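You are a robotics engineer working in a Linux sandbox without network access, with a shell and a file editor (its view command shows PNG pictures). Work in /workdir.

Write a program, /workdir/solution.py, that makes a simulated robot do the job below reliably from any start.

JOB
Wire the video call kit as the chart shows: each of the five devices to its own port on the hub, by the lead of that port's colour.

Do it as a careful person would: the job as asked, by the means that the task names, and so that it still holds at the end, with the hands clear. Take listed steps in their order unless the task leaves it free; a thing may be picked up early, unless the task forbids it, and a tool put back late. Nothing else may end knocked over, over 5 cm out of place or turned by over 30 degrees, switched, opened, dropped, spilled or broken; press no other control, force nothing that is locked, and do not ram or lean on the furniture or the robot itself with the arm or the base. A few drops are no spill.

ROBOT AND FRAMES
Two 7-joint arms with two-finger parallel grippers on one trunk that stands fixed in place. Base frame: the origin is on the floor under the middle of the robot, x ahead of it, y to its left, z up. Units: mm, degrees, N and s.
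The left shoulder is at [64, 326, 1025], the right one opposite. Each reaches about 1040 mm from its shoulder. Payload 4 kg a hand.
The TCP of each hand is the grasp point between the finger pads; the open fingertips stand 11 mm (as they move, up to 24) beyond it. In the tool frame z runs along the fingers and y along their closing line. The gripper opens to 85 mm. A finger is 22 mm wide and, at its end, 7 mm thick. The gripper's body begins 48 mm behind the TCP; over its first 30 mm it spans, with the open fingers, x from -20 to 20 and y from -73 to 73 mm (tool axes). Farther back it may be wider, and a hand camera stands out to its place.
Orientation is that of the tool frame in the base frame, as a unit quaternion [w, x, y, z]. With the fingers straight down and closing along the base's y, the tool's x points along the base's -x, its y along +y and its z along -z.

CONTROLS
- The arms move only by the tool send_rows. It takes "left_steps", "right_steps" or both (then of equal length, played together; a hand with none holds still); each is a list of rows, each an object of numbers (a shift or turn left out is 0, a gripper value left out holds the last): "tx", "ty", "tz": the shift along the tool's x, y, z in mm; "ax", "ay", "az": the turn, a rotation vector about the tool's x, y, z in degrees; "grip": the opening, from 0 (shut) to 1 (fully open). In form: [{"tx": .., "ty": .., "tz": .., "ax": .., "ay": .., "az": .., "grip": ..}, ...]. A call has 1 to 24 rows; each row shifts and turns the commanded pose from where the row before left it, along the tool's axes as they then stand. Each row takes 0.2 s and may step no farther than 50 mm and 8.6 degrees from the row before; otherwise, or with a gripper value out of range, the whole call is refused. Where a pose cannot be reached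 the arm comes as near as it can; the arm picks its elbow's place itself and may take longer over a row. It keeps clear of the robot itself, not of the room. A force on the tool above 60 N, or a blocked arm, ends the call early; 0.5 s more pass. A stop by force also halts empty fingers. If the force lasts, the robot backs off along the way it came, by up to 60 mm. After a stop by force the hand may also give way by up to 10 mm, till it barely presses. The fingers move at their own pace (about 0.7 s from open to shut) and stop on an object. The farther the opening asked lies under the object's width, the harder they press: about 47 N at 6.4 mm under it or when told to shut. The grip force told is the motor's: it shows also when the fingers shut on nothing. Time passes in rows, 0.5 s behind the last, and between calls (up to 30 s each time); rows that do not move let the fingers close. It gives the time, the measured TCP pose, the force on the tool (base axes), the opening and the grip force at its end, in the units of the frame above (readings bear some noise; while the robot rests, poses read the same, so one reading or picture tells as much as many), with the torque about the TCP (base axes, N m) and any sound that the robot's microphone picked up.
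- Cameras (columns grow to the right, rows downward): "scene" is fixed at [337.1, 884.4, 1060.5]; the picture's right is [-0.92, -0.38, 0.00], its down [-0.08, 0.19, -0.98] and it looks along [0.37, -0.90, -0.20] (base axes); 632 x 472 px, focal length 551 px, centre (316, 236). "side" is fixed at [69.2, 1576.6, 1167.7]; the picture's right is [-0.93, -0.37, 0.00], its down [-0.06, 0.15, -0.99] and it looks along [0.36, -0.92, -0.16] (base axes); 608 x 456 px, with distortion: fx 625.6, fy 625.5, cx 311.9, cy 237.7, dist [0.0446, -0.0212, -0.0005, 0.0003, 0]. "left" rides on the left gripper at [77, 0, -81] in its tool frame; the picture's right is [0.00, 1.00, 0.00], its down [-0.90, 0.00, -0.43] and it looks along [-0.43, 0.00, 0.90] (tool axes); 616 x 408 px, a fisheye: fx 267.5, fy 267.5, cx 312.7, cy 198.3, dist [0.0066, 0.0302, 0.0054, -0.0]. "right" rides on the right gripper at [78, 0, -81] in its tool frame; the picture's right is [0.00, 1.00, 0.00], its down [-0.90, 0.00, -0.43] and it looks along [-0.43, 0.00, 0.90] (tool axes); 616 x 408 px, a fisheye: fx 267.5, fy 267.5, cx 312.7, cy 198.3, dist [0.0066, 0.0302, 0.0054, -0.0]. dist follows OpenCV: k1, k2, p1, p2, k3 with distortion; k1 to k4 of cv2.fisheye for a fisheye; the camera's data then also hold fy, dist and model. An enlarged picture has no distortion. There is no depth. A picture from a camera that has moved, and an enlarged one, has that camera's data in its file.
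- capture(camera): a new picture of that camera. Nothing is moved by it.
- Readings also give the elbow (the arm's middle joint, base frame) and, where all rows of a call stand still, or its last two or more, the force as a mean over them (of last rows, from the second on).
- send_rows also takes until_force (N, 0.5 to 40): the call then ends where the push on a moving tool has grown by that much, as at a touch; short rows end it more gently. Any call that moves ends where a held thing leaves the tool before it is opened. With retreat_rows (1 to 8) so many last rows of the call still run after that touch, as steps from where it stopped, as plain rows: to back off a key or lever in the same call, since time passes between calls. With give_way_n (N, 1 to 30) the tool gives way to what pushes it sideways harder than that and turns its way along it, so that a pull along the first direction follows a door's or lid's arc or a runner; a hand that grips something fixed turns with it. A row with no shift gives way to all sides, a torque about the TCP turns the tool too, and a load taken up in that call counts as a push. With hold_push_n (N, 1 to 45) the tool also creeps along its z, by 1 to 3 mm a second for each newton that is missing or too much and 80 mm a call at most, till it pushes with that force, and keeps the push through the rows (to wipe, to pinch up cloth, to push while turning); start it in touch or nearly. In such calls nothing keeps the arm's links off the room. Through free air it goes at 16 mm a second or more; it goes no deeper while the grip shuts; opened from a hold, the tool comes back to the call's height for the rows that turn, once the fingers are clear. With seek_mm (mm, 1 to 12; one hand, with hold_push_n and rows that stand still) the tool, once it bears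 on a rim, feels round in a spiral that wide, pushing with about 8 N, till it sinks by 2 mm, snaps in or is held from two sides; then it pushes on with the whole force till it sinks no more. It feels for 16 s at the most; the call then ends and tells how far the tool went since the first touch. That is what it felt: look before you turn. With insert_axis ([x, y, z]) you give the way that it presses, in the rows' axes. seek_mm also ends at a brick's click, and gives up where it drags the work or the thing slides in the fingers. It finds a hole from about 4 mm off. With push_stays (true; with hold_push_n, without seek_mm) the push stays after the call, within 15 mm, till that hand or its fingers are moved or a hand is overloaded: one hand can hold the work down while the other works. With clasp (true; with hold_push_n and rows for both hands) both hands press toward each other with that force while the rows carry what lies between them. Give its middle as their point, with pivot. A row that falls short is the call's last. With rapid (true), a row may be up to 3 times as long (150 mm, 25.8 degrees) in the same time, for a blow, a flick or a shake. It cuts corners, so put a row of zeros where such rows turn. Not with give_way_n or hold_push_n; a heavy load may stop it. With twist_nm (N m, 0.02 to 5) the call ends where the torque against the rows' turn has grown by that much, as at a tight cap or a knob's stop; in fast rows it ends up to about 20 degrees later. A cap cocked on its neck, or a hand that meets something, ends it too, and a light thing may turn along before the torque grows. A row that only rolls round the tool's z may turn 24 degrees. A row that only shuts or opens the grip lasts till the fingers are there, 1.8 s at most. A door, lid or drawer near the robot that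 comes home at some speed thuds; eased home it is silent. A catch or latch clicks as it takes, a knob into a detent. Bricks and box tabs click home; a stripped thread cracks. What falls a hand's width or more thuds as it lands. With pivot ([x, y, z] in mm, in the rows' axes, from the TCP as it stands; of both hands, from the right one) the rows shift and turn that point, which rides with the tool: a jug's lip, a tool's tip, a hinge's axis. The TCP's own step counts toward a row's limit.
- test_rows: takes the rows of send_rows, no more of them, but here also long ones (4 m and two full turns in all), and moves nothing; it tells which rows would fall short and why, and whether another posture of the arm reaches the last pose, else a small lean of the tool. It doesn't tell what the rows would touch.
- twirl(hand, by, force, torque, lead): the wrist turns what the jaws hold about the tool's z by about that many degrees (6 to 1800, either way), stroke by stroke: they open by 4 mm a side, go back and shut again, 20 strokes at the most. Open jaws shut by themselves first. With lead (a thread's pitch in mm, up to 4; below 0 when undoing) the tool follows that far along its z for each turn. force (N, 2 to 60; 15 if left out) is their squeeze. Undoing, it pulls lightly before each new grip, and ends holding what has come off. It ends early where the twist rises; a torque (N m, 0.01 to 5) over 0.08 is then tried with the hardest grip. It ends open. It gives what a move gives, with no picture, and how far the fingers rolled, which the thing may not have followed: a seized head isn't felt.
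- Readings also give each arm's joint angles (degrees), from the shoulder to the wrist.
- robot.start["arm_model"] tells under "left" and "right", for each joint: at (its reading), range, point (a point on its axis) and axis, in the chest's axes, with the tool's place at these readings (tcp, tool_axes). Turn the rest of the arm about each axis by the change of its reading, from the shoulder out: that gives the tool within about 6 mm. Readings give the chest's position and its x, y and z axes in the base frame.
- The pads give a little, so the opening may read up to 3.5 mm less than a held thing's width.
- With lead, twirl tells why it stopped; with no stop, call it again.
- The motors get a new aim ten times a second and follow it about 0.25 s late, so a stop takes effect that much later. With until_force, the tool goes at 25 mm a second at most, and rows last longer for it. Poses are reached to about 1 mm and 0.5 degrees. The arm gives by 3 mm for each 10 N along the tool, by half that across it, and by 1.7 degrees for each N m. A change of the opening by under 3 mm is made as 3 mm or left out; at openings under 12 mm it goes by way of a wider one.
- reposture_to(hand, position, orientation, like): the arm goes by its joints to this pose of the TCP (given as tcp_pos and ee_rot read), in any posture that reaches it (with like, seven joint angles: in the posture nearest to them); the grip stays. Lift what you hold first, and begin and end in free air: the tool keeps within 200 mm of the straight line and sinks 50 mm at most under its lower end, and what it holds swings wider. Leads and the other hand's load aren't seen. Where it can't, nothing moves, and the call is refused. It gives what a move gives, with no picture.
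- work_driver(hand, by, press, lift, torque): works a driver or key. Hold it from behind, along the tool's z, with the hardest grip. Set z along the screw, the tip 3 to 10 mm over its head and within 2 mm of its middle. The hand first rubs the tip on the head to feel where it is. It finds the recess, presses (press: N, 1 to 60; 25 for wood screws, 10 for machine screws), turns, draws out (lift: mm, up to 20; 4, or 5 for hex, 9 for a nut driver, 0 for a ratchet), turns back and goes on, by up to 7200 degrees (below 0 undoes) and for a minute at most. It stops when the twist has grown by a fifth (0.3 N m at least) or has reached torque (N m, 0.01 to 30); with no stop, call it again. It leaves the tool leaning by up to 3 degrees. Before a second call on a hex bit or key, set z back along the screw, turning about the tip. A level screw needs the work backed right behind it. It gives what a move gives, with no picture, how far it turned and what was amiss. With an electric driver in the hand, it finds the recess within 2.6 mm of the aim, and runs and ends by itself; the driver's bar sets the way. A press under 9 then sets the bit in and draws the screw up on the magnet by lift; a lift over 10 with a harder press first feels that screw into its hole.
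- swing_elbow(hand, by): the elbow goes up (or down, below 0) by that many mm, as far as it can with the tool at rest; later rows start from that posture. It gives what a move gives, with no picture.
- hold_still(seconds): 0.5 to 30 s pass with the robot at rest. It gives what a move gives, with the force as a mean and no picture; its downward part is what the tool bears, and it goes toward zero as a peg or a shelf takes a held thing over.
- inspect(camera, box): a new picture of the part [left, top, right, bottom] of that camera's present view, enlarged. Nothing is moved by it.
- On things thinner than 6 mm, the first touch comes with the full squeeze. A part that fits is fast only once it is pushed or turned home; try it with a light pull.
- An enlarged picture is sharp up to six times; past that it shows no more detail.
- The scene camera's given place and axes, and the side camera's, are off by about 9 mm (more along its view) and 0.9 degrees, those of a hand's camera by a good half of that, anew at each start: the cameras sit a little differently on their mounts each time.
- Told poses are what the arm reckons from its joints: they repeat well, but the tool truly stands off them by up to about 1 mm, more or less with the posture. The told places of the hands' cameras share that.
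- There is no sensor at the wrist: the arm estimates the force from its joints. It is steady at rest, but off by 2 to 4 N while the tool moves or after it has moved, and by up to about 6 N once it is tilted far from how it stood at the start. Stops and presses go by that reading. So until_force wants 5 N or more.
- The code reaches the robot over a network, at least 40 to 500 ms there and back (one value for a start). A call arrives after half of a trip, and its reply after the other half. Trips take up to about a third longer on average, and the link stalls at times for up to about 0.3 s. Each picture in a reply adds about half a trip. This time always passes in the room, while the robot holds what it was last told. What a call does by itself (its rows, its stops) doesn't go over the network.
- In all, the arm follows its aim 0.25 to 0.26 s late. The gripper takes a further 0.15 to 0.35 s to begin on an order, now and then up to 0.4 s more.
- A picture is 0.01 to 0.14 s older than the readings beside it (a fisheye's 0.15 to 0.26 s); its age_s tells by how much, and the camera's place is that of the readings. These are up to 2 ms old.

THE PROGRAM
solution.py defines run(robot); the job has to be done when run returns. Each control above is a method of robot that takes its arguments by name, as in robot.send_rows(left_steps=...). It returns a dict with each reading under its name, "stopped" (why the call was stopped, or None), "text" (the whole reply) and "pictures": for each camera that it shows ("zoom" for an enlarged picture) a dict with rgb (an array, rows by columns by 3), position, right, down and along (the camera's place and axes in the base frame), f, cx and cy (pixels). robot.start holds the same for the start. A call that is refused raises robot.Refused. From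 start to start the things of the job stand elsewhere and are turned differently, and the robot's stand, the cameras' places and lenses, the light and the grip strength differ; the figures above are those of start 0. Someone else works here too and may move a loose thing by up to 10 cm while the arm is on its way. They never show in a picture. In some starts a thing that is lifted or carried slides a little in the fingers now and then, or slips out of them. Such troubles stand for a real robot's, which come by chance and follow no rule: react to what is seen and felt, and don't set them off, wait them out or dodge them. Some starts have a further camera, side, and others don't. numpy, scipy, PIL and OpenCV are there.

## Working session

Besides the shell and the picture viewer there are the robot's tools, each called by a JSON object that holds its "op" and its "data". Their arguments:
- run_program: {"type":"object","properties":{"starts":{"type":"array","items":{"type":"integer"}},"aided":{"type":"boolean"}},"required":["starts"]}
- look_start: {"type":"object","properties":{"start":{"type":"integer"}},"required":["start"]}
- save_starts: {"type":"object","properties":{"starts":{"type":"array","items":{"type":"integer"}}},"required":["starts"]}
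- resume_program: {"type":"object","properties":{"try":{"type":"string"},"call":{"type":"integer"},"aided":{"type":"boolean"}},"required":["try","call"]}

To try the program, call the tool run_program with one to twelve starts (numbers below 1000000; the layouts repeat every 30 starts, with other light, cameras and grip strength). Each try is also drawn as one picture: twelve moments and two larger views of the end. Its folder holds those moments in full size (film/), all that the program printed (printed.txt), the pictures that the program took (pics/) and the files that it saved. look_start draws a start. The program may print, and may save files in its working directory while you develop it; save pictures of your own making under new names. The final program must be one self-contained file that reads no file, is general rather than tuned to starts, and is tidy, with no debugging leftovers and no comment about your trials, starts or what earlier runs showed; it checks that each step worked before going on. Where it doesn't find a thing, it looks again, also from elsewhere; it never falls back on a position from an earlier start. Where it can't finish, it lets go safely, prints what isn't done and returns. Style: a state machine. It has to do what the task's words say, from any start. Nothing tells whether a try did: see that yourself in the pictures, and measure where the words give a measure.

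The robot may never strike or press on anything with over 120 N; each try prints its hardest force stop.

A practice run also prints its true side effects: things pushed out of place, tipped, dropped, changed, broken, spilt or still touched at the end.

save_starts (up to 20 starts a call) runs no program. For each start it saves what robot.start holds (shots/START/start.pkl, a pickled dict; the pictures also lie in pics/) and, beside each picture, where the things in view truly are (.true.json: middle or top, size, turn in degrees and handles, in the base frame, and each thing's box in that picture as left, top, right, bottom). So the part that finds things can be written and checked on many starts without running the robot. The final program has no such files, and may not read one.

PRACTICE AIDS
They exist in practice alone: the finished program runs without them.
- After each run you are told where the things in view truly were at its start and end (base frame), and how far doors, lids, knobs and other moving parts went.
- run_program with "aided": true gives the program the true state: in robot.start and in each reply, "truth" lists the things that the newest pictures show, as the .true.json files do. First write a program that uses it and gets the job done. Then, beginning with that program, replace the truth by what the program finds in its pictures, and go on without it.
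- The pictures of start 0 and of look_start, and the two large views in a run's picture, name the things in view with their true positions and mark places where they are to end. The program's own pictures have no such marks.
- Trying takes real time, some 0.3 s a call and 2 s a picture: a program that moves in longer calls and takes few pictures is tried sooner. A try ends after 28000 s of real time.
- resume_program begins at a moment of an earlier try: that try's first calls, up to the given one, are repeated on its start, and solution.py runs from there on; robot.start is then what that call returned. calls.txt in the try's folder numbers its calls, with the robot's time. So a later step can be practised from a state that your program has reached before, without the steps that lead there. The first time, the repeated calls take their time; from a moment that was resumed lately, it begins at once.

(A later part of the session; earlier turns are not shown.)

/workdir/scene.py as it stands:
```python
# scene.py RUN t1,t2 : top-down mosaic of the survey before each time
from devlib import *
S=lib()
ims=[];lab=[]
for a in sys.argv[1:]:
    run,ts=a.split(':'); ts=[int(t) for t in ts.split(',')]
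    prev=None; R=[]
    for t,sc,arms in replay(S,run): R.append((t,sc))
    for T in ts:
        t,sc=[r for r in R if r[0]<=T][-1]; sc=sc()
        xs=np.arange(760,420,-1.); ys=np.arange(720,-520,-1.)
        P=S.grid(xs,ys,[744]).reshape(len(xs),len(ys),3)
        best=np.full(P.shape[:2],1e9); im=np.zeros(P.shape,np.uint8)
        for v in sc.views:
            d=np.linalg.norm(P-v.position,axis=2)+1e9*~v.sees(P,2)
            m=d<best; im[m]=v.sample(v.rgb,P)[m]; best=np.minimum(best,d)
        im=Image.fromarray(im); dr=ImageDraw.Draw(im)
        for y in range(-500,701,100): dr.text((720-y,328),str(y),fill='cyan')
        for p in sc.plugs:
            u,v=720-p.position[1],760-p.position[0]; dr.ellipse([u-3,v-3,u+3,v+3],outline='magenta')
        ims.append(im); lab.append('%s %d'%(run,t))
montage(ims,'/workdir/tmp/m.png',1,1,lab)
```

{"op": "run_program", "data": {"starts": [455,456,457,458,459,461,471,473,482,484,492,481]}}

```text
start 455: the program ran to its end; ended at 1371 s after 523 calls; force stops 0; side effects: none; picture: runs/028_start455/film.png
truly, at the start (base frame, mm): blue lead middle [620.0, 220.0, 742.0]; blue plug middle [603.0, 357.0, 745.0], turned -2.0 degrees; blue plug middle [647.0, 355.0, 745.0], turned -2.0 degrees; yellow lead middle [556.0, -243.0, 743.0]; yellow plug middle [544.0, -136.0, 747.0], turned -6.0 degrees; yellow plug middle [588.0, -141.0, 747.0], turned -6.0 degrees; green lead middle [616.0, -24.0, 743.0]; green plug middle [575.0, 89.0, 747.0], turned 9.0 degrees; green plug middle [619.0, 96.0, 747.0], turned 9.0 degrees; red lead middle [577.0, 390.0, 743.0]; red plug middle [607.0, 510.0, 746.0], turned -21.0 degrees; red plug middle [648.0, 494.0, 746.0], turned -21.0 degrees; white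 lead middle [630.0, -193.0, 743.0]; white plug middle [620.0, -34.0, 747.0], turned -4.0 degrees; white plug middle [663.0, -36.0, 746.0], turned -4.0 degrees
truly, at the end (base frame, mm): blue lead middle [593.0, 302.0, 761.0]; blue plug middle [689.0, 449.0, 782.0], turned -89.0 degrees; blue plug middle [689.0, 154.0, 782.0], turned -91.0 degrees; yellow lead middle [592.0, 262.0, 767.0]; yellow plug middle [692.0, 318.0, 782.0], turned -90.0 degrees; yellow plug middle [691.0, 198.0, 782.0], turned -90.0 degrees; green lead middle [595.0, 11.0, 764.0]; green plug middle [692.0, 109.0, 782.0], turned -90.0 degrees; green plug middle [691.0, -90.0, 782.0], turned -91.0 degrees; red lead middle [584.0, -90.0, 763.0]; red plug middle [691.0, 22.0, 782.0], turned -90.0 degrees; red plug middle [692.0, -208.0, 782.0], turned -90.0 degrees; white lead middle [576.0, -138.0, 756.0]; white plug middle [689.0, 66.0, 782.0], turned -90.0 degrees; white plug middle [688.0, -335.0, 781.0], turned -91.0 degrees

start 456: the program ran to its end; ended at 1349 s after 494 calls; force stops 0; side effects: none; picture: runs/028_start456/film.png
truly, at the start (base frame, mm): blue lead middle [630.0, 175.0, 743.0]; blue plug middle [613.0, 292.0, 745.0], turned -15.0 degrees; blue plug middle [655.0, 281.0, 745.0], turned -15.0 degrees; yellow lead middle [597.0, -197.0, 743.0]; yellow plug middle [544.0, -104.0, 747.0], turned 18.0 degrees; yellow plug middle [586.0, -90.0, 747.0], turned 18.0 degrees; green lead middle [548.0, -21.0, 743.0]; green plug middle [522.0, 69.0, 747.0], turned -12.0 degrees; green plug middle [565.0, 59.0, 747.0], turned -12.0 degrees; red lead middle [589.0, 340.0, 743.0]; red plug middle [626.0, 458.0, 746.0], turned -24.0 degrees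; red plug middle [666.0, 440.0, 746.0], turned -24.0 degrees; white lead middle [637.0, -74.0, 743.0]; white plug middle [641.0, 89.0, 746.0], turned -22.0 degrees; white plug middle [682.0, 72.0, 746.0], turned -22.0 degrees
truly, at the end (base frame, mm): blue lead middle [640.0, 291.0, 770.0]; blue plug middle [689.0, 450.0, 782.0], turned -90.0 degrees; blue plug middle [689.0, 154.0, 782.0], turned -90.0 degrees; yellow lead middle [592.0, 260.0, 760.0]; yellow plug middle [691.0, 318.0, 782.0], turned -90.0 degrees; yellow plug middle [691.0, 198.0, 782.0], turned -91.0 degrees; green lead middle [602.0, -5.0, 761.0]; green plug middle [691.0, 110.0, 782.0], turned -89.0 degrees; green plug middle [691.0, -90.0, 782.0], turned -90.0 degrees; red lead middle [585.0, -93.0, 761.0]; red plug middle [692.0, 22.0, 782.0], turned -90.0 degrees; red plug middle [692.0, -208.0, 782.0], turned -89.0 degrees; white lead middle [596.0, -136.0, 759.0]; white plug middle [689.0, -335.0, 782.0], turned -91.0 degrees; white plug middle [689.0, 66.0, 782.0], turned -90.0 degrees

start 457: the program ran to its end; ended at 1678 s after 600 calls; force stops 0; side effects: none; picture: runs/028_start457/film.png
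truly, at the start (base frame, mm): blue lead middle [575.0, 308.0, 742.0]; blue plug middle [624.0, 436.0, 745.0], turned -30.0 degrees; blue plug middle [662.0, 413.0, 745.0], turned -30.0 degrees; yellow lead middle [593.0, -200.0, 743.0]; yellow plug middle [532.0, -112.0, 747.0], turned 23.0 degrees; yellow plug middle [572.0, -95.0, 747.0], turned 23.0 degrees; green lead middle [559.0, -1.0, 743.0]; green plug middle [515.0, 101.0, 747.0], turned 15.0 degrees; green plug middle [558.0, 112.0, 747.0], turned 15.0 degrees; red lead middle [637.0, 403.0, 746.0]; red plug middle [599.0, 520.0, 746.0], turned 7.0 degrees; red plug middle [642.0, 526.0, 746.0], turned 7.0 degrees; white lead middle [614.0, -30.0, 746.0]; white plug middle [620.0, 128.0, 746.0], turned -12.0 degrees; white plug middle [664.0, 119.0, 746.0], turned -12.0 degrees
truly, at the end (base frame, mm): blue lead middle [586.0, 354.0, 760.0]; blue plug middle [689.0, 204.0, 782.0], turned -90.0 degrees; blue plug middle [689.0, 500.0, 782.0], turned 90.0 degrees; yellow lead middle [658.0, 330.0, 759.0]; yellow plug middle [691.0, 248.0, 782.0], turned -90.0 degrees; yellow plug middle [692.0, 368.0, 782.0], turned -90.0 degrees; green lead middle [589.0, 64.0, 759.0]; green plug middle [691.0, 159.0, 782.0], turned -89.0 degrees; green plug middle [690.0, -40.0, 782.0], turned -90.0 degrees; red lead middle [583.0, -44.0, 764.0]; red plug middle [691.0, 72.0, 782.0], turned -90.0 degrees; red plug middle [691.0, -158.0, 781.0], turned -90.0 degrees; white lead middle [571.0, -84.0, 757.0]; white plug middle [690.0, 116.0, 782.0], turned -90.0 degrees; white plug middle [688.0, -285.0, 782.0], turned -91.0 degrees

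start 458: the program ran to its end; ended at 1144 s after 491 calls; force stops 0; side effects: none; picture: runs/028_start458/film.png
truly, at the start (base frame, mm): blue lead middle [616.0, 143.0, 742.0]; blue plug middle [562.0, 272.0, 745.0], turned 1.0 degrees; blue plug middle [606.0, 273.0, 745.0], turned 1.0 degrees; yellow lead middle [563.0, -297.0, 743.0]; yellow plug middle [515.0, -200.0, 747.0], turned 14.0 degrees; yellow plug middle [558.0, -190.0, 747.0], turned 14.0 degrees; green lead middle [546.0, -61.0, 743.0]; green plug middle [564.0, 58.0, 747.0], turned -19.0 degrees; green plug middle [606.0, 43.0, 747.0], turned -19.0 degrees; red lead middle [678.0, 340.0, 748.0]; red plug middle [635.0, 443.0, 746.0], turned 33.0 degrees; red plug middle [671.0, 467.0, 746.0], turned 33.0 degrees; white lead middle [659.0, -190.0, 742.0]; white plug middle [640.0, -39.0, 746.0], turned 14.0 degrees; white plug middle [682.0, -29.0, 746.0], turned 14.0 degrees
truly, at the end (base frame, mm): blue lead middle [582.0, 246.0, 762.0]; blue plug middle [689.0, 399.0, 782.0], turned -89.0 degrees; blue plug middle [689.0, 104.0, 782.0], turned -91.0 degrees; yellow lead middle [591.0, 208.0, 764.0]; yellow plug middle [692.0, 268.0, 782.0], turned -90.0 degrees; yellow plug middle [691.0, 148.0, 782.0], turned -90.0 degrees; green lead middle [587.0, -39.0, 761.0]; green plug middle [691.0, 59.0, 782.0], turned -90.0 degrees; green plug middle [691.0, -140.0, 782.0], turned -91.0 degrees; red lead middle [585.0, -132.0, 764.0]; red plug middle [692.0, -28.0, 782.0], turned -90.0 degrees; red plug middle [691.0, -258.0, 781.0], turned -90.0 degrees; white lead middle [606.0, -176.0, 755.0]; white plug middle [689.0, -385.0, 782.0], turned -91.0 degrees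; white plug middle [689.0, 16.0, 782.0], turned -90.0 degrees

start 459: the program ran to its end; ended at 1318 s after 497 calls; force stops 0; side effects: none; picture: runs/028_start459/film.png
truly, at the start (base frame, mm): blue lead middle [652.0, 188.0, 742.0]; blue plug middle [643.0, 318.0, 745.0], turned 7.0 degrees; blue plug middle [686.0, 324.0, 745.0], turned 7.0 degrees; yellow lead middle [625.0, -243.0, 743.0]; yellow plug middle [592.0, -141.0, 747.0], turned 6.0 degrees; yellow plug middle [636.0, -136.0, 747.0], turned 6.0 degrees; green lead middle [571.0, -42.0, 743.0]; green plug middle [590.0, 68.0, 747.0], turned -6.0 degrees; green plug middle [634.0, 63.0, 747.0], turned -6.0 degrees; red lead middle [501.0, 320.0, 742.0]; red plug middle [541.0, 439.0, 746.0], turned -29.0 degrees; red plug middle [579.0, 417.0, 746.0], turned -29.0 degrees; white lead middle [650.0, -170.0, 743.0]; white plug middle [614.0, -25.0, 746.0], turned 24.0 degrees; white plug middle [654.0, -7.0, 746.0], turned 24.0 degrees
truly, at the end (base frame, mm): blue lead middle [582.0, 259.0, 772.0]; blue plug middle [688.0, 398.0, 782.0], turned -85.0 degrees; blue plug middle [689.0, 104.0, 782.0], turned 89.0 degrees; yellow lead middle [628.0, 219.0, 773.0]; yellow plug middle [691.0, 148.0, 782.0], turned -89.0 degrees; yellow plug middle [691.0, 268.0, 782.0], turned 90.0 degrees; green lead middle [590.0, -30.0, 761.0]; green plug middle [690.0, 60.0, 782.0], turned -89.0 degrees; green plug middle [691.0, -140.0, 782.0], turned -90.0 degrees; red lead middle [584.0, -142.0, 761.0]; red plug middle [691.0, -28.0, 782.0], turned -90.0 degrees; red plug middle [692.0, -258.0, 782.0], turned -90.0 degrees; white lead middle [617.0, -168.0, 755.0];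 white plug middle [689.0, -385.0, 782.0], turned -91.0 degrees; white plug middle [688.0, 16.0, 782.0], turned -89.0 degrees

start 461: the program ran to its end; ended at 1658 s after 592 calls; force stops 0; side effects: none; picture: runs/028_start461/film.png
truly, at the start (base frame, mm): blue lead middle [626.0, 162.0, 742.0]; blue plug middle [621.0, 302.0, 745.0], turned -24.0 degrees; blue plug middle [662.0, 285.0, 745.0], turned -24.0 degrees; yellow lead middle [531.0, -218.0, 743.0]; yellow plug middle [508.0, -113.0, 747.0], turned 0.0 degrees; yellow plug middle [552.0, -113.0, 747.0], turned 0.0 degrees; green lead middle [591.0, 13.0, 743.0]; green plug middle [552.0, 124.0, 747.0], turned 15.0 degrees; green plug middle [595.0, 135.0, 747.0], turned 15.0 degrees; red lead middle [597.0, 368.0, 743.0]; red plug middle [572.0, 475.0, 746.0], turned 25.0 degrees; red plug middle [611.0, 494.0, 746.0], turned 25.0 degrees; white lead middle [645.0, -127.0, 742.0]; white plug middle [627.0, 32.0, 746.0], turned -2.0 degrees; white plug middle [671.0, 31.0, 746.0], turned -2.0 degrees
truly, at the end (base frame, mm): blue lead middle [582.0, 297.0, 770.0]; blue plug middle [688.0, 155.0, 782.0], turned -95.0 degrees; blue plug middle [689.0, 449.0, 782.0], turned 92.0 degrees; yellow lead middle [590.0, 257.0, 774.0]; yellow plug middle [692.0, 317.0, 782.0], turned -89.0 degrees; yellow plug middle [691.0, 198.0, 782.0], turned -89.0 degrees; green lead middle [586.0, 14.0, 763.0]; green plug middle [691.0, 109.0, 782.0], turned -89.0 degrees; green plug middle [691.0, -90.0, 782.0], turned -90.0 degrees; red lead middle [604.0, -96.0, 767.0]; red plug middle [692.0, -208.0, 782.0], turned -90.0 degrees; red plug middle [692.0, 21.0, 782.0],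 turned -89.0 degrees; white lead middle [584.0, -131.0, 766.0]; white plug middle [689.0, -335.0, 782.0], turned -91.0 degrees; white plug middle [689.0, 65.0, 782.0], turned 91.0 degrees

start 471: the program ran to its end; ended at 1465 s after 627 calls; force stops 0; side effects: none; picture: runs/028_start471/film.png
truly, at the start (base frame, mm): blue lead middle [622.0, 200.0, 742.0]; blue plug middle [641.0, 303.0, 745.0], turned 7.0 degrees; blue plug middle [685.0, 308.0, 745.0], turned 7.0 degrees; yellow lead middle [563.0, -289.0, 743.0]; yellow plug middle [537.0, -185.0, 747.0], turned 2.0 degrees; yellow plug middle [581.0, -184.0, 747.0], turned 2.0 degrees; green lead middle [610.0, -19.0, 743.0]; green plug middle [595.0, 96.0, 747.0], turned 4.0 degrees; green plug middle [639.0, 99.0, 747.0], turned 4.0 degrees; red lead middle [632.0, 375.0, 743.0]; red plug middle [621.0, 472.0, 746.0], turned 31.0 degrees; red plug middle [659.0, 495.0, 746.0], turned 31.0 degrees; white lead middle [647.0, -199.0, 742.0]; white plug middle [638.0, -40.0, 746.0], turned -5.0 degrees; white plug middle [682.0, -44.0, 746.0], turned -5.0 degrees
truly, at the end (base frame, mm): blue lead middle [609.0, 303.0, 769.0]; blue plug middle [689.0, 154.0, 781.0], turned -92.0 degrees; blue plug middle [689.0, 450.0, 781.0], turned 91.0 degrees; yellow lead middle [589.0, 259.0, 771.0]; yellow plug middle [692.0, 317.0, 782.0], turned -90.0 degrees; yellow plug middle [690.0, 198.0, 782.0], turned -90.0 degrees; green lead middle [623.0, -11.0, 767.0]; green plug middle [691.0, 110.0, 782.0], turned 89.0 degrees; green plug middle [691.0, -91.0, 782.0], turned -88.0 degrees; red lead middle [631.0, -95.0, 780.0]; red plug middle [691.0, 21.0, 782.0], turned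 -89.0 degrees; red plug middle [692.0, -208.0, 782.0], turned -90.0 degrees; white lead middle [637.0, -133.0, 767.0]; white plug middle [689.0, -335.0, 782.0], turned -90.0 degrees; white plug middle [689.0, 65.0, 781.0], turned -90.0 degrees

start 473: the program ran to its end; ended at 1577 s after 520 calls; force stops 0; side effects: none; picture: runs/028_start473/film.png
truly, at the start (base frame, mm): blue lead middle [600.0, 420.0, 742.0]; blue plug middle [648.0, 551.0, 745.0], turned -36.0 degrees; blue plug middle [684.0, 525.0, 746.0], turned -36.0 degrees; yellow lead middle [546.0, -145.0, 743.0]; yellow plug middle [509.0, -44.0, 747.0], turned 8.0 degrees; yellow plug middle [552.0, -38.0, 747.0], turned 8.0 degrees; green lead middle [646.0, 87.0, 743.0]; green plug middle [584.0, 189.0, 747.0], turned 21.0 degrees; green plug middle [625.0, 205.0, 747.0], turned 21.0 degrees; red lead middle [508.0, 364.0, 742.0]; red plug middle [546.0, 483.0, 746.0], turned -28.0 degrees; red plug middle [585.0, 463.0, 746.0], turned -28.0 degrees; white lead middle [676.0, -39.0, 743.0]; white plug middle [639.0, 104.0, 746.0], turned 28.0 degrees; white plug middle [678.0, 124.0, 746.0], turned 28.0 degrees
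truly, at the end (base frame, mm): blue lead middle [600.0, 401.0, 762.0]; blue plug middle [689.0, 254.0, 782.0], turned -91.0 degrees; blue plug middle [689.0, 550.0, 782.0], turned -90.0 degrees; yellow lead middle [620.0, 348.0, 775.0]; yellow plug middle [691.0, 298.0, 782.0], turned 90.0 degrees; yellow plug middle [692.0, 418.0, 782.0], turned -90.0 degrees; green lead middle [638.0, 73.0, 762.0]; green plug middle [691.0, 209.0, 782.0], turned 90.0 degrees; green plug middle [691.0, 10.0, 782.0], turned -90.0 degrees; red lead middle [592.0, -11.0, 760.0]; red plug middle [692.0, 122.0, 782.0], turned -90.0 degrees; red plug middle [691.0, -108.0, 782.0], turned -90.0 degrees; white lead middle [606.0, -40.0, 774.0]; white plug middle [689.0, 165.0, 782.0], turned 90.0 degrees; white plug middle [689.0, -235.0, 782.0], turned 90.0 degrees

start 482: the program ran to its end; ended at 1435 s after 540 calls; force stops 0; side effects: none; picture: runs/028_start482/film.png
truly, at the start (base frame, mm): blue lead middle [667.0, 171.0, 742.0]; blue plug middle [638.0, 301.0, 745.0], turned 10.0 degrees; blue plug middle [681.0, 309.0, 745.0], turned 10.0 degrees; yellow lead middle [626.0, -281.0, 743.0]; yellow plug middle [588.0, -181.0, 747.0], turned 9.0 degrees; yellow plug middle [631.0, -174.0, 747.0], turned 9.0 degrees; green lead middle [588.0, -13.0, 743.0]; green plug middle [571.0, 102.0, 747.0], turned 4.0 degrees; green plug middle [615.0, 105.0, 747.0], turned 4.0 degrees; red lead middle [546.0, 348.0, 743.0]; red plug middle [583.0, 467.0, 746.0], turned -28.0 degrees; red plug middle [622.0, 447.0, 746.0], turned -28.0 degrees; white lead middle [678.0, -216.0, 773.0]; white plug middle [621.0, -81.0, 746.0], turned 17.0 degrees;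 white plug middle [663.0, -68.0, 746.0], turned 17.0 degrees
truly, at the end (base frame, mm): blue lead middle [582.0, 313.0, 769.0]; blue plug middle [688.0, 448.0, 782.0], turned -85.0 degrees; blue plug middle [689.0, 154.0, 782.0], turned 89.0 degrees; yellow lead middle [601.0, 260.0, 771.0]; yellow plug middle [691.0, 198.0, 782.0], turned -91.0 degrees; yellow plug middle [691.0, 318.0, 782.0], turned -90.0 degrees; green lead middle [587.0, 14.0, 760.0]; green plug middle [691.0, 110.0, 782.0], turned -89.0 degrees; green plug middle [691.0, -90.0, 782.0], turned -90.0 degrees; red lead middle [583.0, -92.0, 765.0]; red plug middle [691.0, 22.0, 782.0], turned -90.0 degrees; red plug middle [691.0, -208.0, 782.0], turned -90.0 degrees; white lead middle [579.0, -133.0, 762.0]; white plug middle [689.0, -335.0, 782.0], turned -91.0 degrees; white plug middle [689.0, 66.0, 782.0], turned 91.0 degrees

start 484: the program ran to its end; ended at 2379 s after 737 calls; force stops 0; side effects: call yellow lead a on the floor; call yellow lead b on the floor; picture: runs/028_start484/film.png
truly, at the start (base frame, mm): blue lead middle [597.0, 329.0, 742.0]; blue plug middle [640.0, 460.0, 745.0], turned -27.0 degrees; blue plug middle [679.0, 440.0, 745.0], turned -27.0 degrees; yellow lead middle [595.0, -201.0, 743.0]; yellow plug middle [540.0, -109.0, 747.0], turned 19.0 degrees; yellow plug middle [582.0, -96.0, 747.0], turned 19.0 degrees; green lead middle [563.0, 3.0, 743.0]; green plug middle [528.0, 118.0, 747.0], turned 6.0 degrees; green plug middle [572.0, 123.0, 747.0], turned 6.0 degrees; red lead middle [510.0, 269.0, 742.0]; red plug middle [523.0, 393.0, 746.0], turned -16.0 degrees; red plug middle [565.0, 381.0, 746.0], turned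 -16.0 degrees; white lead middle [572.0, -151.0, 747.0]; white plug middle [640.0, -12.0, 746.0], turned -30.0 degrees; white plug middle [678.0, -35.0, 746.0], turned -31.0 degrees
truly, at the end (base frame, mm): blue lead middle [602.0, 354.0, 763.0]; blue plug middle [688.0, 206.0, 783.0], turned -94.0 degrees; blue plug middle [689.0, 500.0, 782.0], turned -89.0 degrees; yellow lead middle [395.0, 598.0, 4.0]; yellow plug middle [508.0, 562.0, 7.0], turned -131.0 degrees; yellow plug middle [345.0, 490.0, 9.0], turned 122.0 degrees; green lead middle [622.0, 51.0, 768.0]; green plug middle [691.0, 160.0, 782.0], turned -89.0 degrees; green plug middle [691.0, -40.0, 782.0], turned -90.0 degrees; red lead middle [595.0, -41.0, 769.0]; red plug middle [692.0, -158.0, 782.0], turned -90.0 degrees; red plug middle [692.0, 72.0, 782.0], turned 90.0 degrees; white lead middle [571.0, -80.0, 760.0]; white plug middle [688.0, 115.0, 782.0], turned -89.0 degrees; white plug middle [689.0, -285.0, 782.0], turned -91.0 degrees
Not done: 2 of the yellow lead's plugs are not in their ports.

start 492: the program ran to its end; ended at 1530 s after 524 calls; force stops 0; side effects: none; picture: runs/028_start492/film.png
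truly, at the start (base frame, mm): blue lead middle [639.0, 277.0, 742.0]; blue plug middle [639.0, 417.0, 745.0], turned -18.0 degrees; blue plug middle [681.0, 403.0, 745.0], turned -19.0 degrees; yellow lead middle [535.0, -149.0, 743.0]; yellow plug middle [543.0, -42.0, 747.0], turned -16.0 degrees; yellow plug middle [585.0, -54.0, 747.0], turned -16.0 degrees; green lead middle [572.0, 71.0, 743.0]; green plug middle [556.0, 190.0, 747.0], turned -2.0 degrees; green plug middle [600.0, 188.0, 747.0], turned -5.0 degrees; red lead middle [643.0, 473.0, 743.0]; red plug middle [647.0, 565.0, 746.0], turned 29.0 degrees; red plug middle [685.0, 586.0, 746.0], turned 28.0 degrees; white lead middle [641.0, -53.0, 742.0]; white plug middle [611.0, 103.0, 746.0], turned 2.0 degrees; white plug middle [653.0, 106.0, 746.0], turned 4.0 degrees
truly, at the end (base frame, mm): blue lead middle [602.0, 401.0, 761.0]; blue plug middle [689.0, 254.0, 782.0], turned -91.0 degrees; blue plug middle [689.0, 549.0, 781.0], turned -87.0 degrees; yellow lead middle [591.0, 356.0, 762.0]; yellow plug middle [690.0, 417.0, 782.0], turned -89.0 degrees; yellow plug middle [692.0, 298.0, 782.0], turned -90.0 degrees; green lead middle [587.0, 102.0, 763.0]; green plug middle [691.0, 209.0, 782.0], turned -90.0 degrees; green plug middle [691.0, 10.0, 782.0], turned -90.0 degrees; red lead middle [636.0, 5.0, 780.0]; red plug middle [692.0, 121.0, 782.0], turned 91.0 degrees; red plug middle [692.0, -108.0, 782.0], turned 90.0 degrees; white lead middle [613.0, -42.0, 775.0]; white plug middle [689.0, -235.0, 782.0], turned -91.0 degrees; white plug middle [689.0, 165.0, 782.0], turned 91.0 degrees

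start 481: the program ran to its end; ended at 1583 s after 524 calls; force stops 0; side effects: none; picture: runs/028_start481/film.png
truly, at the start (base frame, mm): blue lead middle [643.0, 320.0, 742.0]; blue plug middle [617.0, 455.0, 745.0], turned 2.0 degrees; blue plug middle [661.0, 456.0, 745.0], turned 2.0 degrees; yellow lead middle [569.0, -207.0, 743.0]; yellow plug middle [545.0, -103.0, 747.0], turned 1.0 degrees; yellow plug middle [589.0, -102.0, 747.0], turned 1.0 degrees; green lead middle [495.0, 92.0, 742.0]; green plug middle [530.0, 207.0, 747.0], turned -28.0 degrees; green plug middle [570.0, 187.0, 747.0], turned -28.0 degrees; red lead middle [533.0, 248.0, 743.0]; red plug middle [531.0, 373.0, 746.0], turned -10.0 degrees; red plug middle [574.0, 365.0, 746.0], turned -10.0 degrees; white lead middle [660.0, -156.0, 742.0]; white plug middle [616.0, -12.0, 746.0], turned 26.0 degrees; white plug middle [656.0, 7.0, 746.0], turned 26.0 degrees
truly, at the end (base frame, mm): blue lead middle [583.0, 359.0, 772.0]; blue plug middle [690.0, 499.0, 782.0], turned -89.0 degrees; blue plug middle [688.0, 204.0, 782.0], turned 88.0 degrees; yellow lead middle [634.0, 327.0, 771.0]; yellow plug middle [692.0, 247.0, 782.0], turned -90.0 degrees; yellow plug middle [692.0, 368.0, 782.0], turned 90.0 degrees; green lead middle [619.0, 51.0, 769.0]; green plug middle [691.0, 159.0, 782.0], turned -89.0 degrees; green plug middle [691.0, -40.0, 782.0], turned -90.0 degrees; red lead middle [622.0, -50.0, 774.0]; red plug middle [692.0, 71.0, 782.0], turned -89.0 degrees; red plug middle [692.0, -158.0, 782.0], turned -90.0 degrees; white lead middle [612.0, -87.0, 754.0]; white plug middle [689.0, -285.0, 782.0], turned -90.0 degrees; white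 plug middle [690.0, 116.0, 782.0], turned -90.0 degrees
```

```bash
cd /workdir && ./py mv.py $(ls runs | grep ^028 | grep -v 484) && ./py mv.py -a 028_start484; grep -l FAULT runs/028*/log.txt
```

```text
##### 028_start455 159b 262b 364y 
  521 pull l yellow cord [556 280] [580 164] [-0 -1] 93] cord747.6 w1.6 | 614y 725w 938w 1020g 1127g 1216r 1412r 
##### 028_start456 159y 324y 418w 624w 749g 849g 940r 1152r 1269b 1369b 
##### 028_start457 162y 345y 
  458 r white [620 129] -> 116 [560 -294] g13.1 BARREDNone | 469g 580g 
  681 r white [620 129] -> 116 [580 -294] g16.3 w22.0 e1/8@31 e2/11@32 SEAT | 
  993 replug l white [685 116] -> 116 w21.2 e2/11@31 SEAT | 1098w 1188r 1404r 1494b 
  1635 pull l blue cord [539 401] [620 489] [0 1] 96] cord750.5 w3.2 | 1701b 
##### 028_start458 152g 236g 322b 408b 502y 665y 751w 958w 1057r 1259r 
##### 028_start459 160b 356b 464y 647y 751g 840g 923w 1149w 1249r 1430r 
##### 028_start461 122b 
  332 pull l blue cord [532 349] [620 240] [-0 1] 161] cord742.4 w2.7 THUD | 443b 546y 735y 851w 1045w 1144g 
  1231 pull l green cord [609 104] [600 -85] [0 -1] 79] cordNone | 
  1273 replug l green [691 109] -> 110 [600 -100] w15.9 POP e2/14@15 SEAT | 1423g 1507r 1697r 
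##### 028_start471 121g 213g 292b 468b 551y 733y 
  820 r white [637 -40] -> -335 [560 100] g10.8 c(z2 p3) w21.3 STOPPED lay | 
  937 r white [619 -50] -> -335 [580 100] BARRED54.2 | 
  949 pull r white cord [603 -96] [580 -185] [0 1] 49] cord742.4 w2.9 | 
  1023 r white [574 -186] -> -335 [580 100] w20.7 SHORT STOPPED lay SHORT | 1233w 1322w 
  1413 l red [622 471] -> 21 [580 -188] BARREDNone | 
  1423 pull l red cord [593 357] [560 165] [0 1] 118] cord742.4 w2.5 | 1525r 1602r 
##### 028_start473 181g 295g 405y 581y 684r 908r 1021b 1191b 
  1300 pull r white cord [632 -64] [579 -161] [0 1] 193] cord742.6 w2.3 | 1415w 1505w 
##### 028_start481 170w 374w 493g 601g 718r 850r 975b 1165b 1252y 
  1415 l yellow [553 349] -> 366 w17.7 lay | 1490y 
##### 028_start482 150b 323b 
  415 r yellow [587 -185] -> 198 [620 283] w16.0 e4/5@5 e4/13@15 SEAT | 592y 708w 
  896 r white [596 -189] -> 66 c(z6 p-12) w22.0 e1/3@11 | 
  1031 r green [615 103] -> -90 THUD w16.0 e2/14@14 SEAT | 1140g 1228w 1331r 1533r 
##### 028_start492 175g 272g 384b 577b 688y 850y 945w 1144w 
  1260 pull l red cord [640 452] [560 265] [-0 1] 111] cord742.8 w2.4 | 1375r 1505r 
##### 028_start484 
  180 l blue [641 461] -> 204 [580 489] w16.8 e2/9@18 SEAT | 
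  361 l blue [545 447] -> 501 w16.8 e2/10@17 SEAT | 
  486 move r yellow [583 -98] [595 -136] [620 65] 90 0] w16.1 | 
  667 l yellow [622 63] -> 369 [580 209] w16.1 e8/14@10 SEAT | 
  843 l yellow [548 210] -> 248 c(z14 p-20) w16.1 | 
  899 l yellow [543 208] -> 248 c(z14 p-19) w16.1 | 
  959 l yellow [542 205] -> 248 c(z15 p-20) w16.1 | 
  1016 l green [528 116] -> 160 w16.1 e4/13@10 SEAT | 
  1129 pull l green cord [622 164] [600 40] [0 -1] 55] cordNone | 
  1178 l green [655 208] -> -40 g27.0 w16.1 e4/15@15 SEAT | 
  1301 l yellow [540 200] -> 248 c(z14 p-20) w16.1 | 
  1357 r white [634 -93] -> -285 w22.1 lay | 
  1423 r white [579 -85] -> -285 w21.2 e1/10@29 SEAT | 
  1537 l white [627 -51] -> 117 w20.7 e2/9@24 SEAT | 
  1642 l red [523 392] -> -158 [580 -48] w12.0 e7/16@25 SEAT | 
  1820 l red [538 -34] -> 72 g10.2 w12.0 e8/14@8 SEAT | 
  1918 l yellow [540 198] -> 248 c(z14 p-20) w16.1 | 
  1960 replug l yellow [690 368] -> 369 [560 284] w16.1 POP SHORT STOPPED lay THUD THUD | 
```

```bash
cd /workdir && awk '$1>=843 && $1<=880' runs/028_start484/log.txt | grep -v "plan\|plug " | cut -c1-210 | head -24; echo; awk '$1>=1975 && $1<=2200' runs/028_start484/log.txt | grep -v "plan\|plug \|pic" | cut -c1-260 | head -36; ./py scene.py 028_start484:667,843,1960
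```

```text
  843 == LOOK
  848   . jump r [ 449.6 -480.1 1040.4] err [-0.4 -0.1  0.4] 0.3 F [ 1.2 -0.2  2.5] w 26.5 t 794.3 J [ -85   34  -92  101 -143  -68  -14]  
  853   . jump l [ 537.   311.9 1029.6] err [ 0.2 -0.4  0.2] 0.2 F [ 2.4  0.4 -0.6] w 24.4 t 805.2 J [ -28   42  -66   72 -142  -94  135]  
  854   . rows 3  l [536.1 313.  928.8] err [-0.7  0.7 -0.6] 0.2 F [ 2.5 -2.2  1.2] w 27.6 t 806.7 J [ -29   48  -64   84 -138  -81  130]  
  855   pic 76 LOOK l
  856   . rows 4  l [560.4 205.2 877.7] err [0.  0.1 0. ] 0.2 F [ 1.6 -1.7  0.8] w 27.6 t 810.0 J [ -14   55  -59   79 -135  -78  120]  
  857   pic 77 LOOK l
  858 close flat [548.5 209.1 753.5] yaw -166.7 pitch -19.5 roll -0.1 [[1.0, 0.85], [0.86, 0.73]]
  858 grip 28 [-1.9  0.  14.7] tilt 15 lean 0 cost 0.1
  858 == GRASP
  859   . rows 2  l [544.5 208.9 838.8] err [0.6 0.9 0.7] 0.2 F [ 1.1 -0.8 -1.8] w 27.6 t 812.3 J [ -18   51  -58   96 -127  -60  109]  
  860   . rows 4  l [547.4 209.2 790.5] err [-0.1  0.3  0.3] 0.2 F [ 1.6 -0.3 -0.7] w 27.6 t 814.0 J [ -16   55  -54   97 -122  -55  105]  
  861   . rows 9 {'until_force': 6} l [549. 210. 769.] err [-0.2  0.7  0.7] 0.2 F [ 0.9 -1.4  0.2] w 27.6 t 816.8 J [ -15   57  -52   98 -120  -53  104]  
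  861 touch False short 0.7
  862   . rows 1  l [549.5 209.1 768.1] err [ 0.3 -0.2 -0.2] 0.2 F [ 0.4 -0.7  0.4] w 27.6 t 818.7 J [ -15   58  -52   97 -120  -53  104]  
  864   . rows 1  l [549.5 209.1 768.2] err [ 0.3 -0.2 -0.1] 0.2 F [ 0.4 -0.9  0.4] w 16.1 t 820.6 J [ -15   57  -52   97 -120  -53  104]  
  864 width 16.1
  865   pic 78 GRASP l
  865 held yellow [-0.1, 0.8, 0.0, -0.0, -0.0, -0.7] tip [-0.1  0.5  0. ] score 0.43 w 16.1
  865 wide yellow [0.0, 0.8, 0.0, -0.1, -0.9, -0.8] tip [0.  0.4 0.5] score 0.39 w 16.1
  867   . rows 1  l [549.5 209.2 768.2] err [ 0.3 -0.1 -0.1] 0.2 F [ 0.4 -0.7  0.3] w 27.6 t 823.1 J [ -15   57  -52   97 -120  -53  104]  
  868   . rows 4  l [544.1 208.2 829.1] err [-0.5  0.   1. ] 0.1 F [ 1.6 -0.2 -1.4] w 27.6 t 824.9 J [ -17   52  -57   96 -126  -59  108]  
  868 == SURVEY
  869   . rows 7  l [ 537.4  206.  1040.9] err [-0.4 -0.4  0.9] 0.2 F [ 2.  -0.1 -1.5] w 27.6 t 827.5 J [ -20   38  -69   77 -141  -86  121]  

 1976   . rows 16  l [639.1 368.4 798.8] err [ 0.7  0.2 -0.1] 0.1 F [ 2.   0.4 -0.4] w 16.1 t 2189.2 J [-31  53 -46  93  57  41 140]  ['heard: pop']
 1976 == CARRY
 1998   . rows 24 {'until_force': 16} l [ 548.8  367.8 1106.5] err [ 0.5 -0.4  0.1] 0.0 F [ 1.4  1.  -2.7] w 16.1 t 2203.0 J [-110   10 -108  124   47    5  142]  
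 2003   . rows 6 {'until_force': 16} l [ 525.3  368.1 1184.2] err [ 0.6 -0.1  0. ] 0.3 F [ 0.1  1.  -0.7] w 16.1 t 2207.3 J [-161   15 -151  130   45   -8  145]  
 2007   . rows 24 {'until_force': 16} l [ 524.8  315.8 1183.9] err [0. 0. 0.] 0.0 F [ 0.   2.9 -0.5] w 16.1 t 2210.4 J [-176   15 -175  132   10   -7  172]  
 2007 SHORT ['left hand out of reach, approached as far as the arm can: row 5 (row 5: joint 1, 3, 7 at its end (1 is at the shoulder); short by 8.0 mm and 0.0 degrees)']
 2007 STOPPED None
 2007 == SET_DOWN
 2007 lay (array([559.8, 464.7, 741.1]), 0, 0)
 2025   . rows 24 {'until_force': 14} l [542.9 426.4 934.3] err [ 0.2 -0.7 -0.5] 0.2 F [2.  0.3 0.3] w 16.1 t 2224.2 J [-53  36 -62 102  42  50 156]  
 2036   . rows 12 {'until_force': 14} l [557.  463.3 782.9] err [-1.1 -0.9 -0.5] 0.2 F [2.  0.3 1.6] w 16.1 t 2231.6 J [-40  58 -48  86  47  62 159]  
 2036 == LET_GO
 2038   . rows 11 {'until_force': 6} l [557.3 464.  770.4] err [-0.8 -0.2  0. ] 0.3 F [ 1.8 -0.1  2.8] w 16.1 t 2234.0 J [-40  59 -47  86  48  60 159] stopped in row 7 (left hand): the force on the tool changed by as much as was asked; the commanded pose now l
 2039   . rows 1  l [557.6 463.8 771.6] err [-0.5 -0.4  0.2] 0.2 F [ 1.7 -0.9  0.7] w 16.1 t 2235.1 J [-40  59 -48  86  48  61 159]  
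 2041   . rows 1  l [557.7 463.9 771.7] err [-0.4 -0.3  0.3] 0.2 F [ 1.8 -0.9  0.9] w 26.5 t 2236.7 J [-40  59 -48  86  48  61 159]  ['heard: thud']
 2042   . rows 5  l [561.2 462.5 831.8] err [-0.6 -1.3  0.5] 0.2 F [ 3.1  0.3 -2.4] w 26.5 t 2238.7 J [-40  54 -50  83  44  67 162]  ['heard: thud']
 2042 == SURVEY
 2043   . rows 6  l [ 567.6  462.9 1040.7] err [ 0.3 -0.3  0.7] 0.2 F [ 2.2 -1.2 -1.5] w 26.5 t 2241.0 J [-38  43 -56  60  34  95 172]  
 2051   . jump l [ 671.2  563.7 1016.3] err [ 0.1  0.  -0.2] 0.4 F [ 3.  -1.4 -2. ] w 26.5 t 2259.1 J [ -30   52  -31   36   23   91 -167]  
 2060   . jump l [ 601.1  286.5 1016.2] err [-0.1 -0.1 -0.3] 0.1 F [ 3.3 -1.5 -0.1] w 26.5 t 2277.4 J [-26  43 -64  71  41  83 147]  
 2064   . jump l [ 636.4    9.2 1016.9] err [ 0.1 -0.5  0.4] 0.1 F [1.1 0.3 0. ] w 26.5 t 2282.6 J [ 18  56 -52  33  45  97 136]  
 2068   . jump l [ 449.7  480.6 1040.4] err [-0.3  0.6  0.4] 0.3 F [ 2.2 -0.4 -1.7] w 26.5 t 2289.8 J [-85  34 -93 101  38  68 166]  
 2070   . jump r [ 599.  -274.3 1025. ] err [0.7 0.1 0.8] 0.3 F [-1.4  0.1  0.2] w 30.4 t 2293.6 J [ -24   43  -64   70 -140  -84  -34]  
 2072 == CHOOSE
 2072 == SURVEY
 2073   . jump r [ 668.8 -249.2 1023.8] err [ 0.6  0.2 -0.4] 0.4 F [-1.6 -1.4  0.1] w 30.4 t 2297.8 J [ -12   50  -58   50 -137  -91  -28]  
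 2077   . jump r [ 450.1 -480.3 1040.9] err [ 0.1 -0.3  0.9] 0.2 F [ 1.5 -0.1 -0.1] w 30.4 t 2303.5 J [ -85   33  -92  101 -143  -67  -13]  
 2079   . jump l [ 601.5   34.4 1016.8] err [ 0.2 -0.2  0.3] 0.2 F [ 3.3 -1.3  0.2] w 26.5 t 2308.9 J [ 11  50 -55  50  43  91 130]  
 2082   . jump l [ 671.7  311.2 1017.1] err [ 0.5 -0.5  0.6] 0.2 F [ 1.5 -1.2 -1.8] w 26.5 t 2313.5 J [-18  50 -56  52  41  89 157]  
 2092   . jump l [ 601.3  587.6 1016.3] err [ 0.2 -1.1 -0.2] 0.1 F [ 1.7 -1.2 -1.5] w 26.5 t 2332.5 J [ -41   43  -34   56   22   83 -167]  
 2094 == CHOOSE
 2094 == SURVEY
 2096   . jump l [ 670.8  613.6 1017. ] err [-0.3 -0.1  0.5] 0.4 F [ 1.  -0.4 -2.9] w 26.5 t 2337.9 J [ -35   57  -44   27   35   97 -164]  
 2106   . jump l [ 601.3  336.4 1017.3] err [ 0.1 -0.2  0.8] 0.3 F [ 4.4  1.4 -2.4] w 26.5 t 2356.4 J [-31  43 -64  71  40  83 153]  
 2109   . jump l [ 671.3   59.5 1016.8] err [ 0.  -0.2  0.3] 0.2 F [ 3.6  0.2 -1. ] w 26.5 t 2361.1 J [ 15  58 -51  29  45  98 143]  
 2113   . jump l [ 450.2  480.4 1040.3] err [0.2 0.4 0.3] 0.4 F [ 2.6 -0.6 -1.2] w 26.5 t 2368.0 J [-85  34 -93 101  38  68 165]  
```

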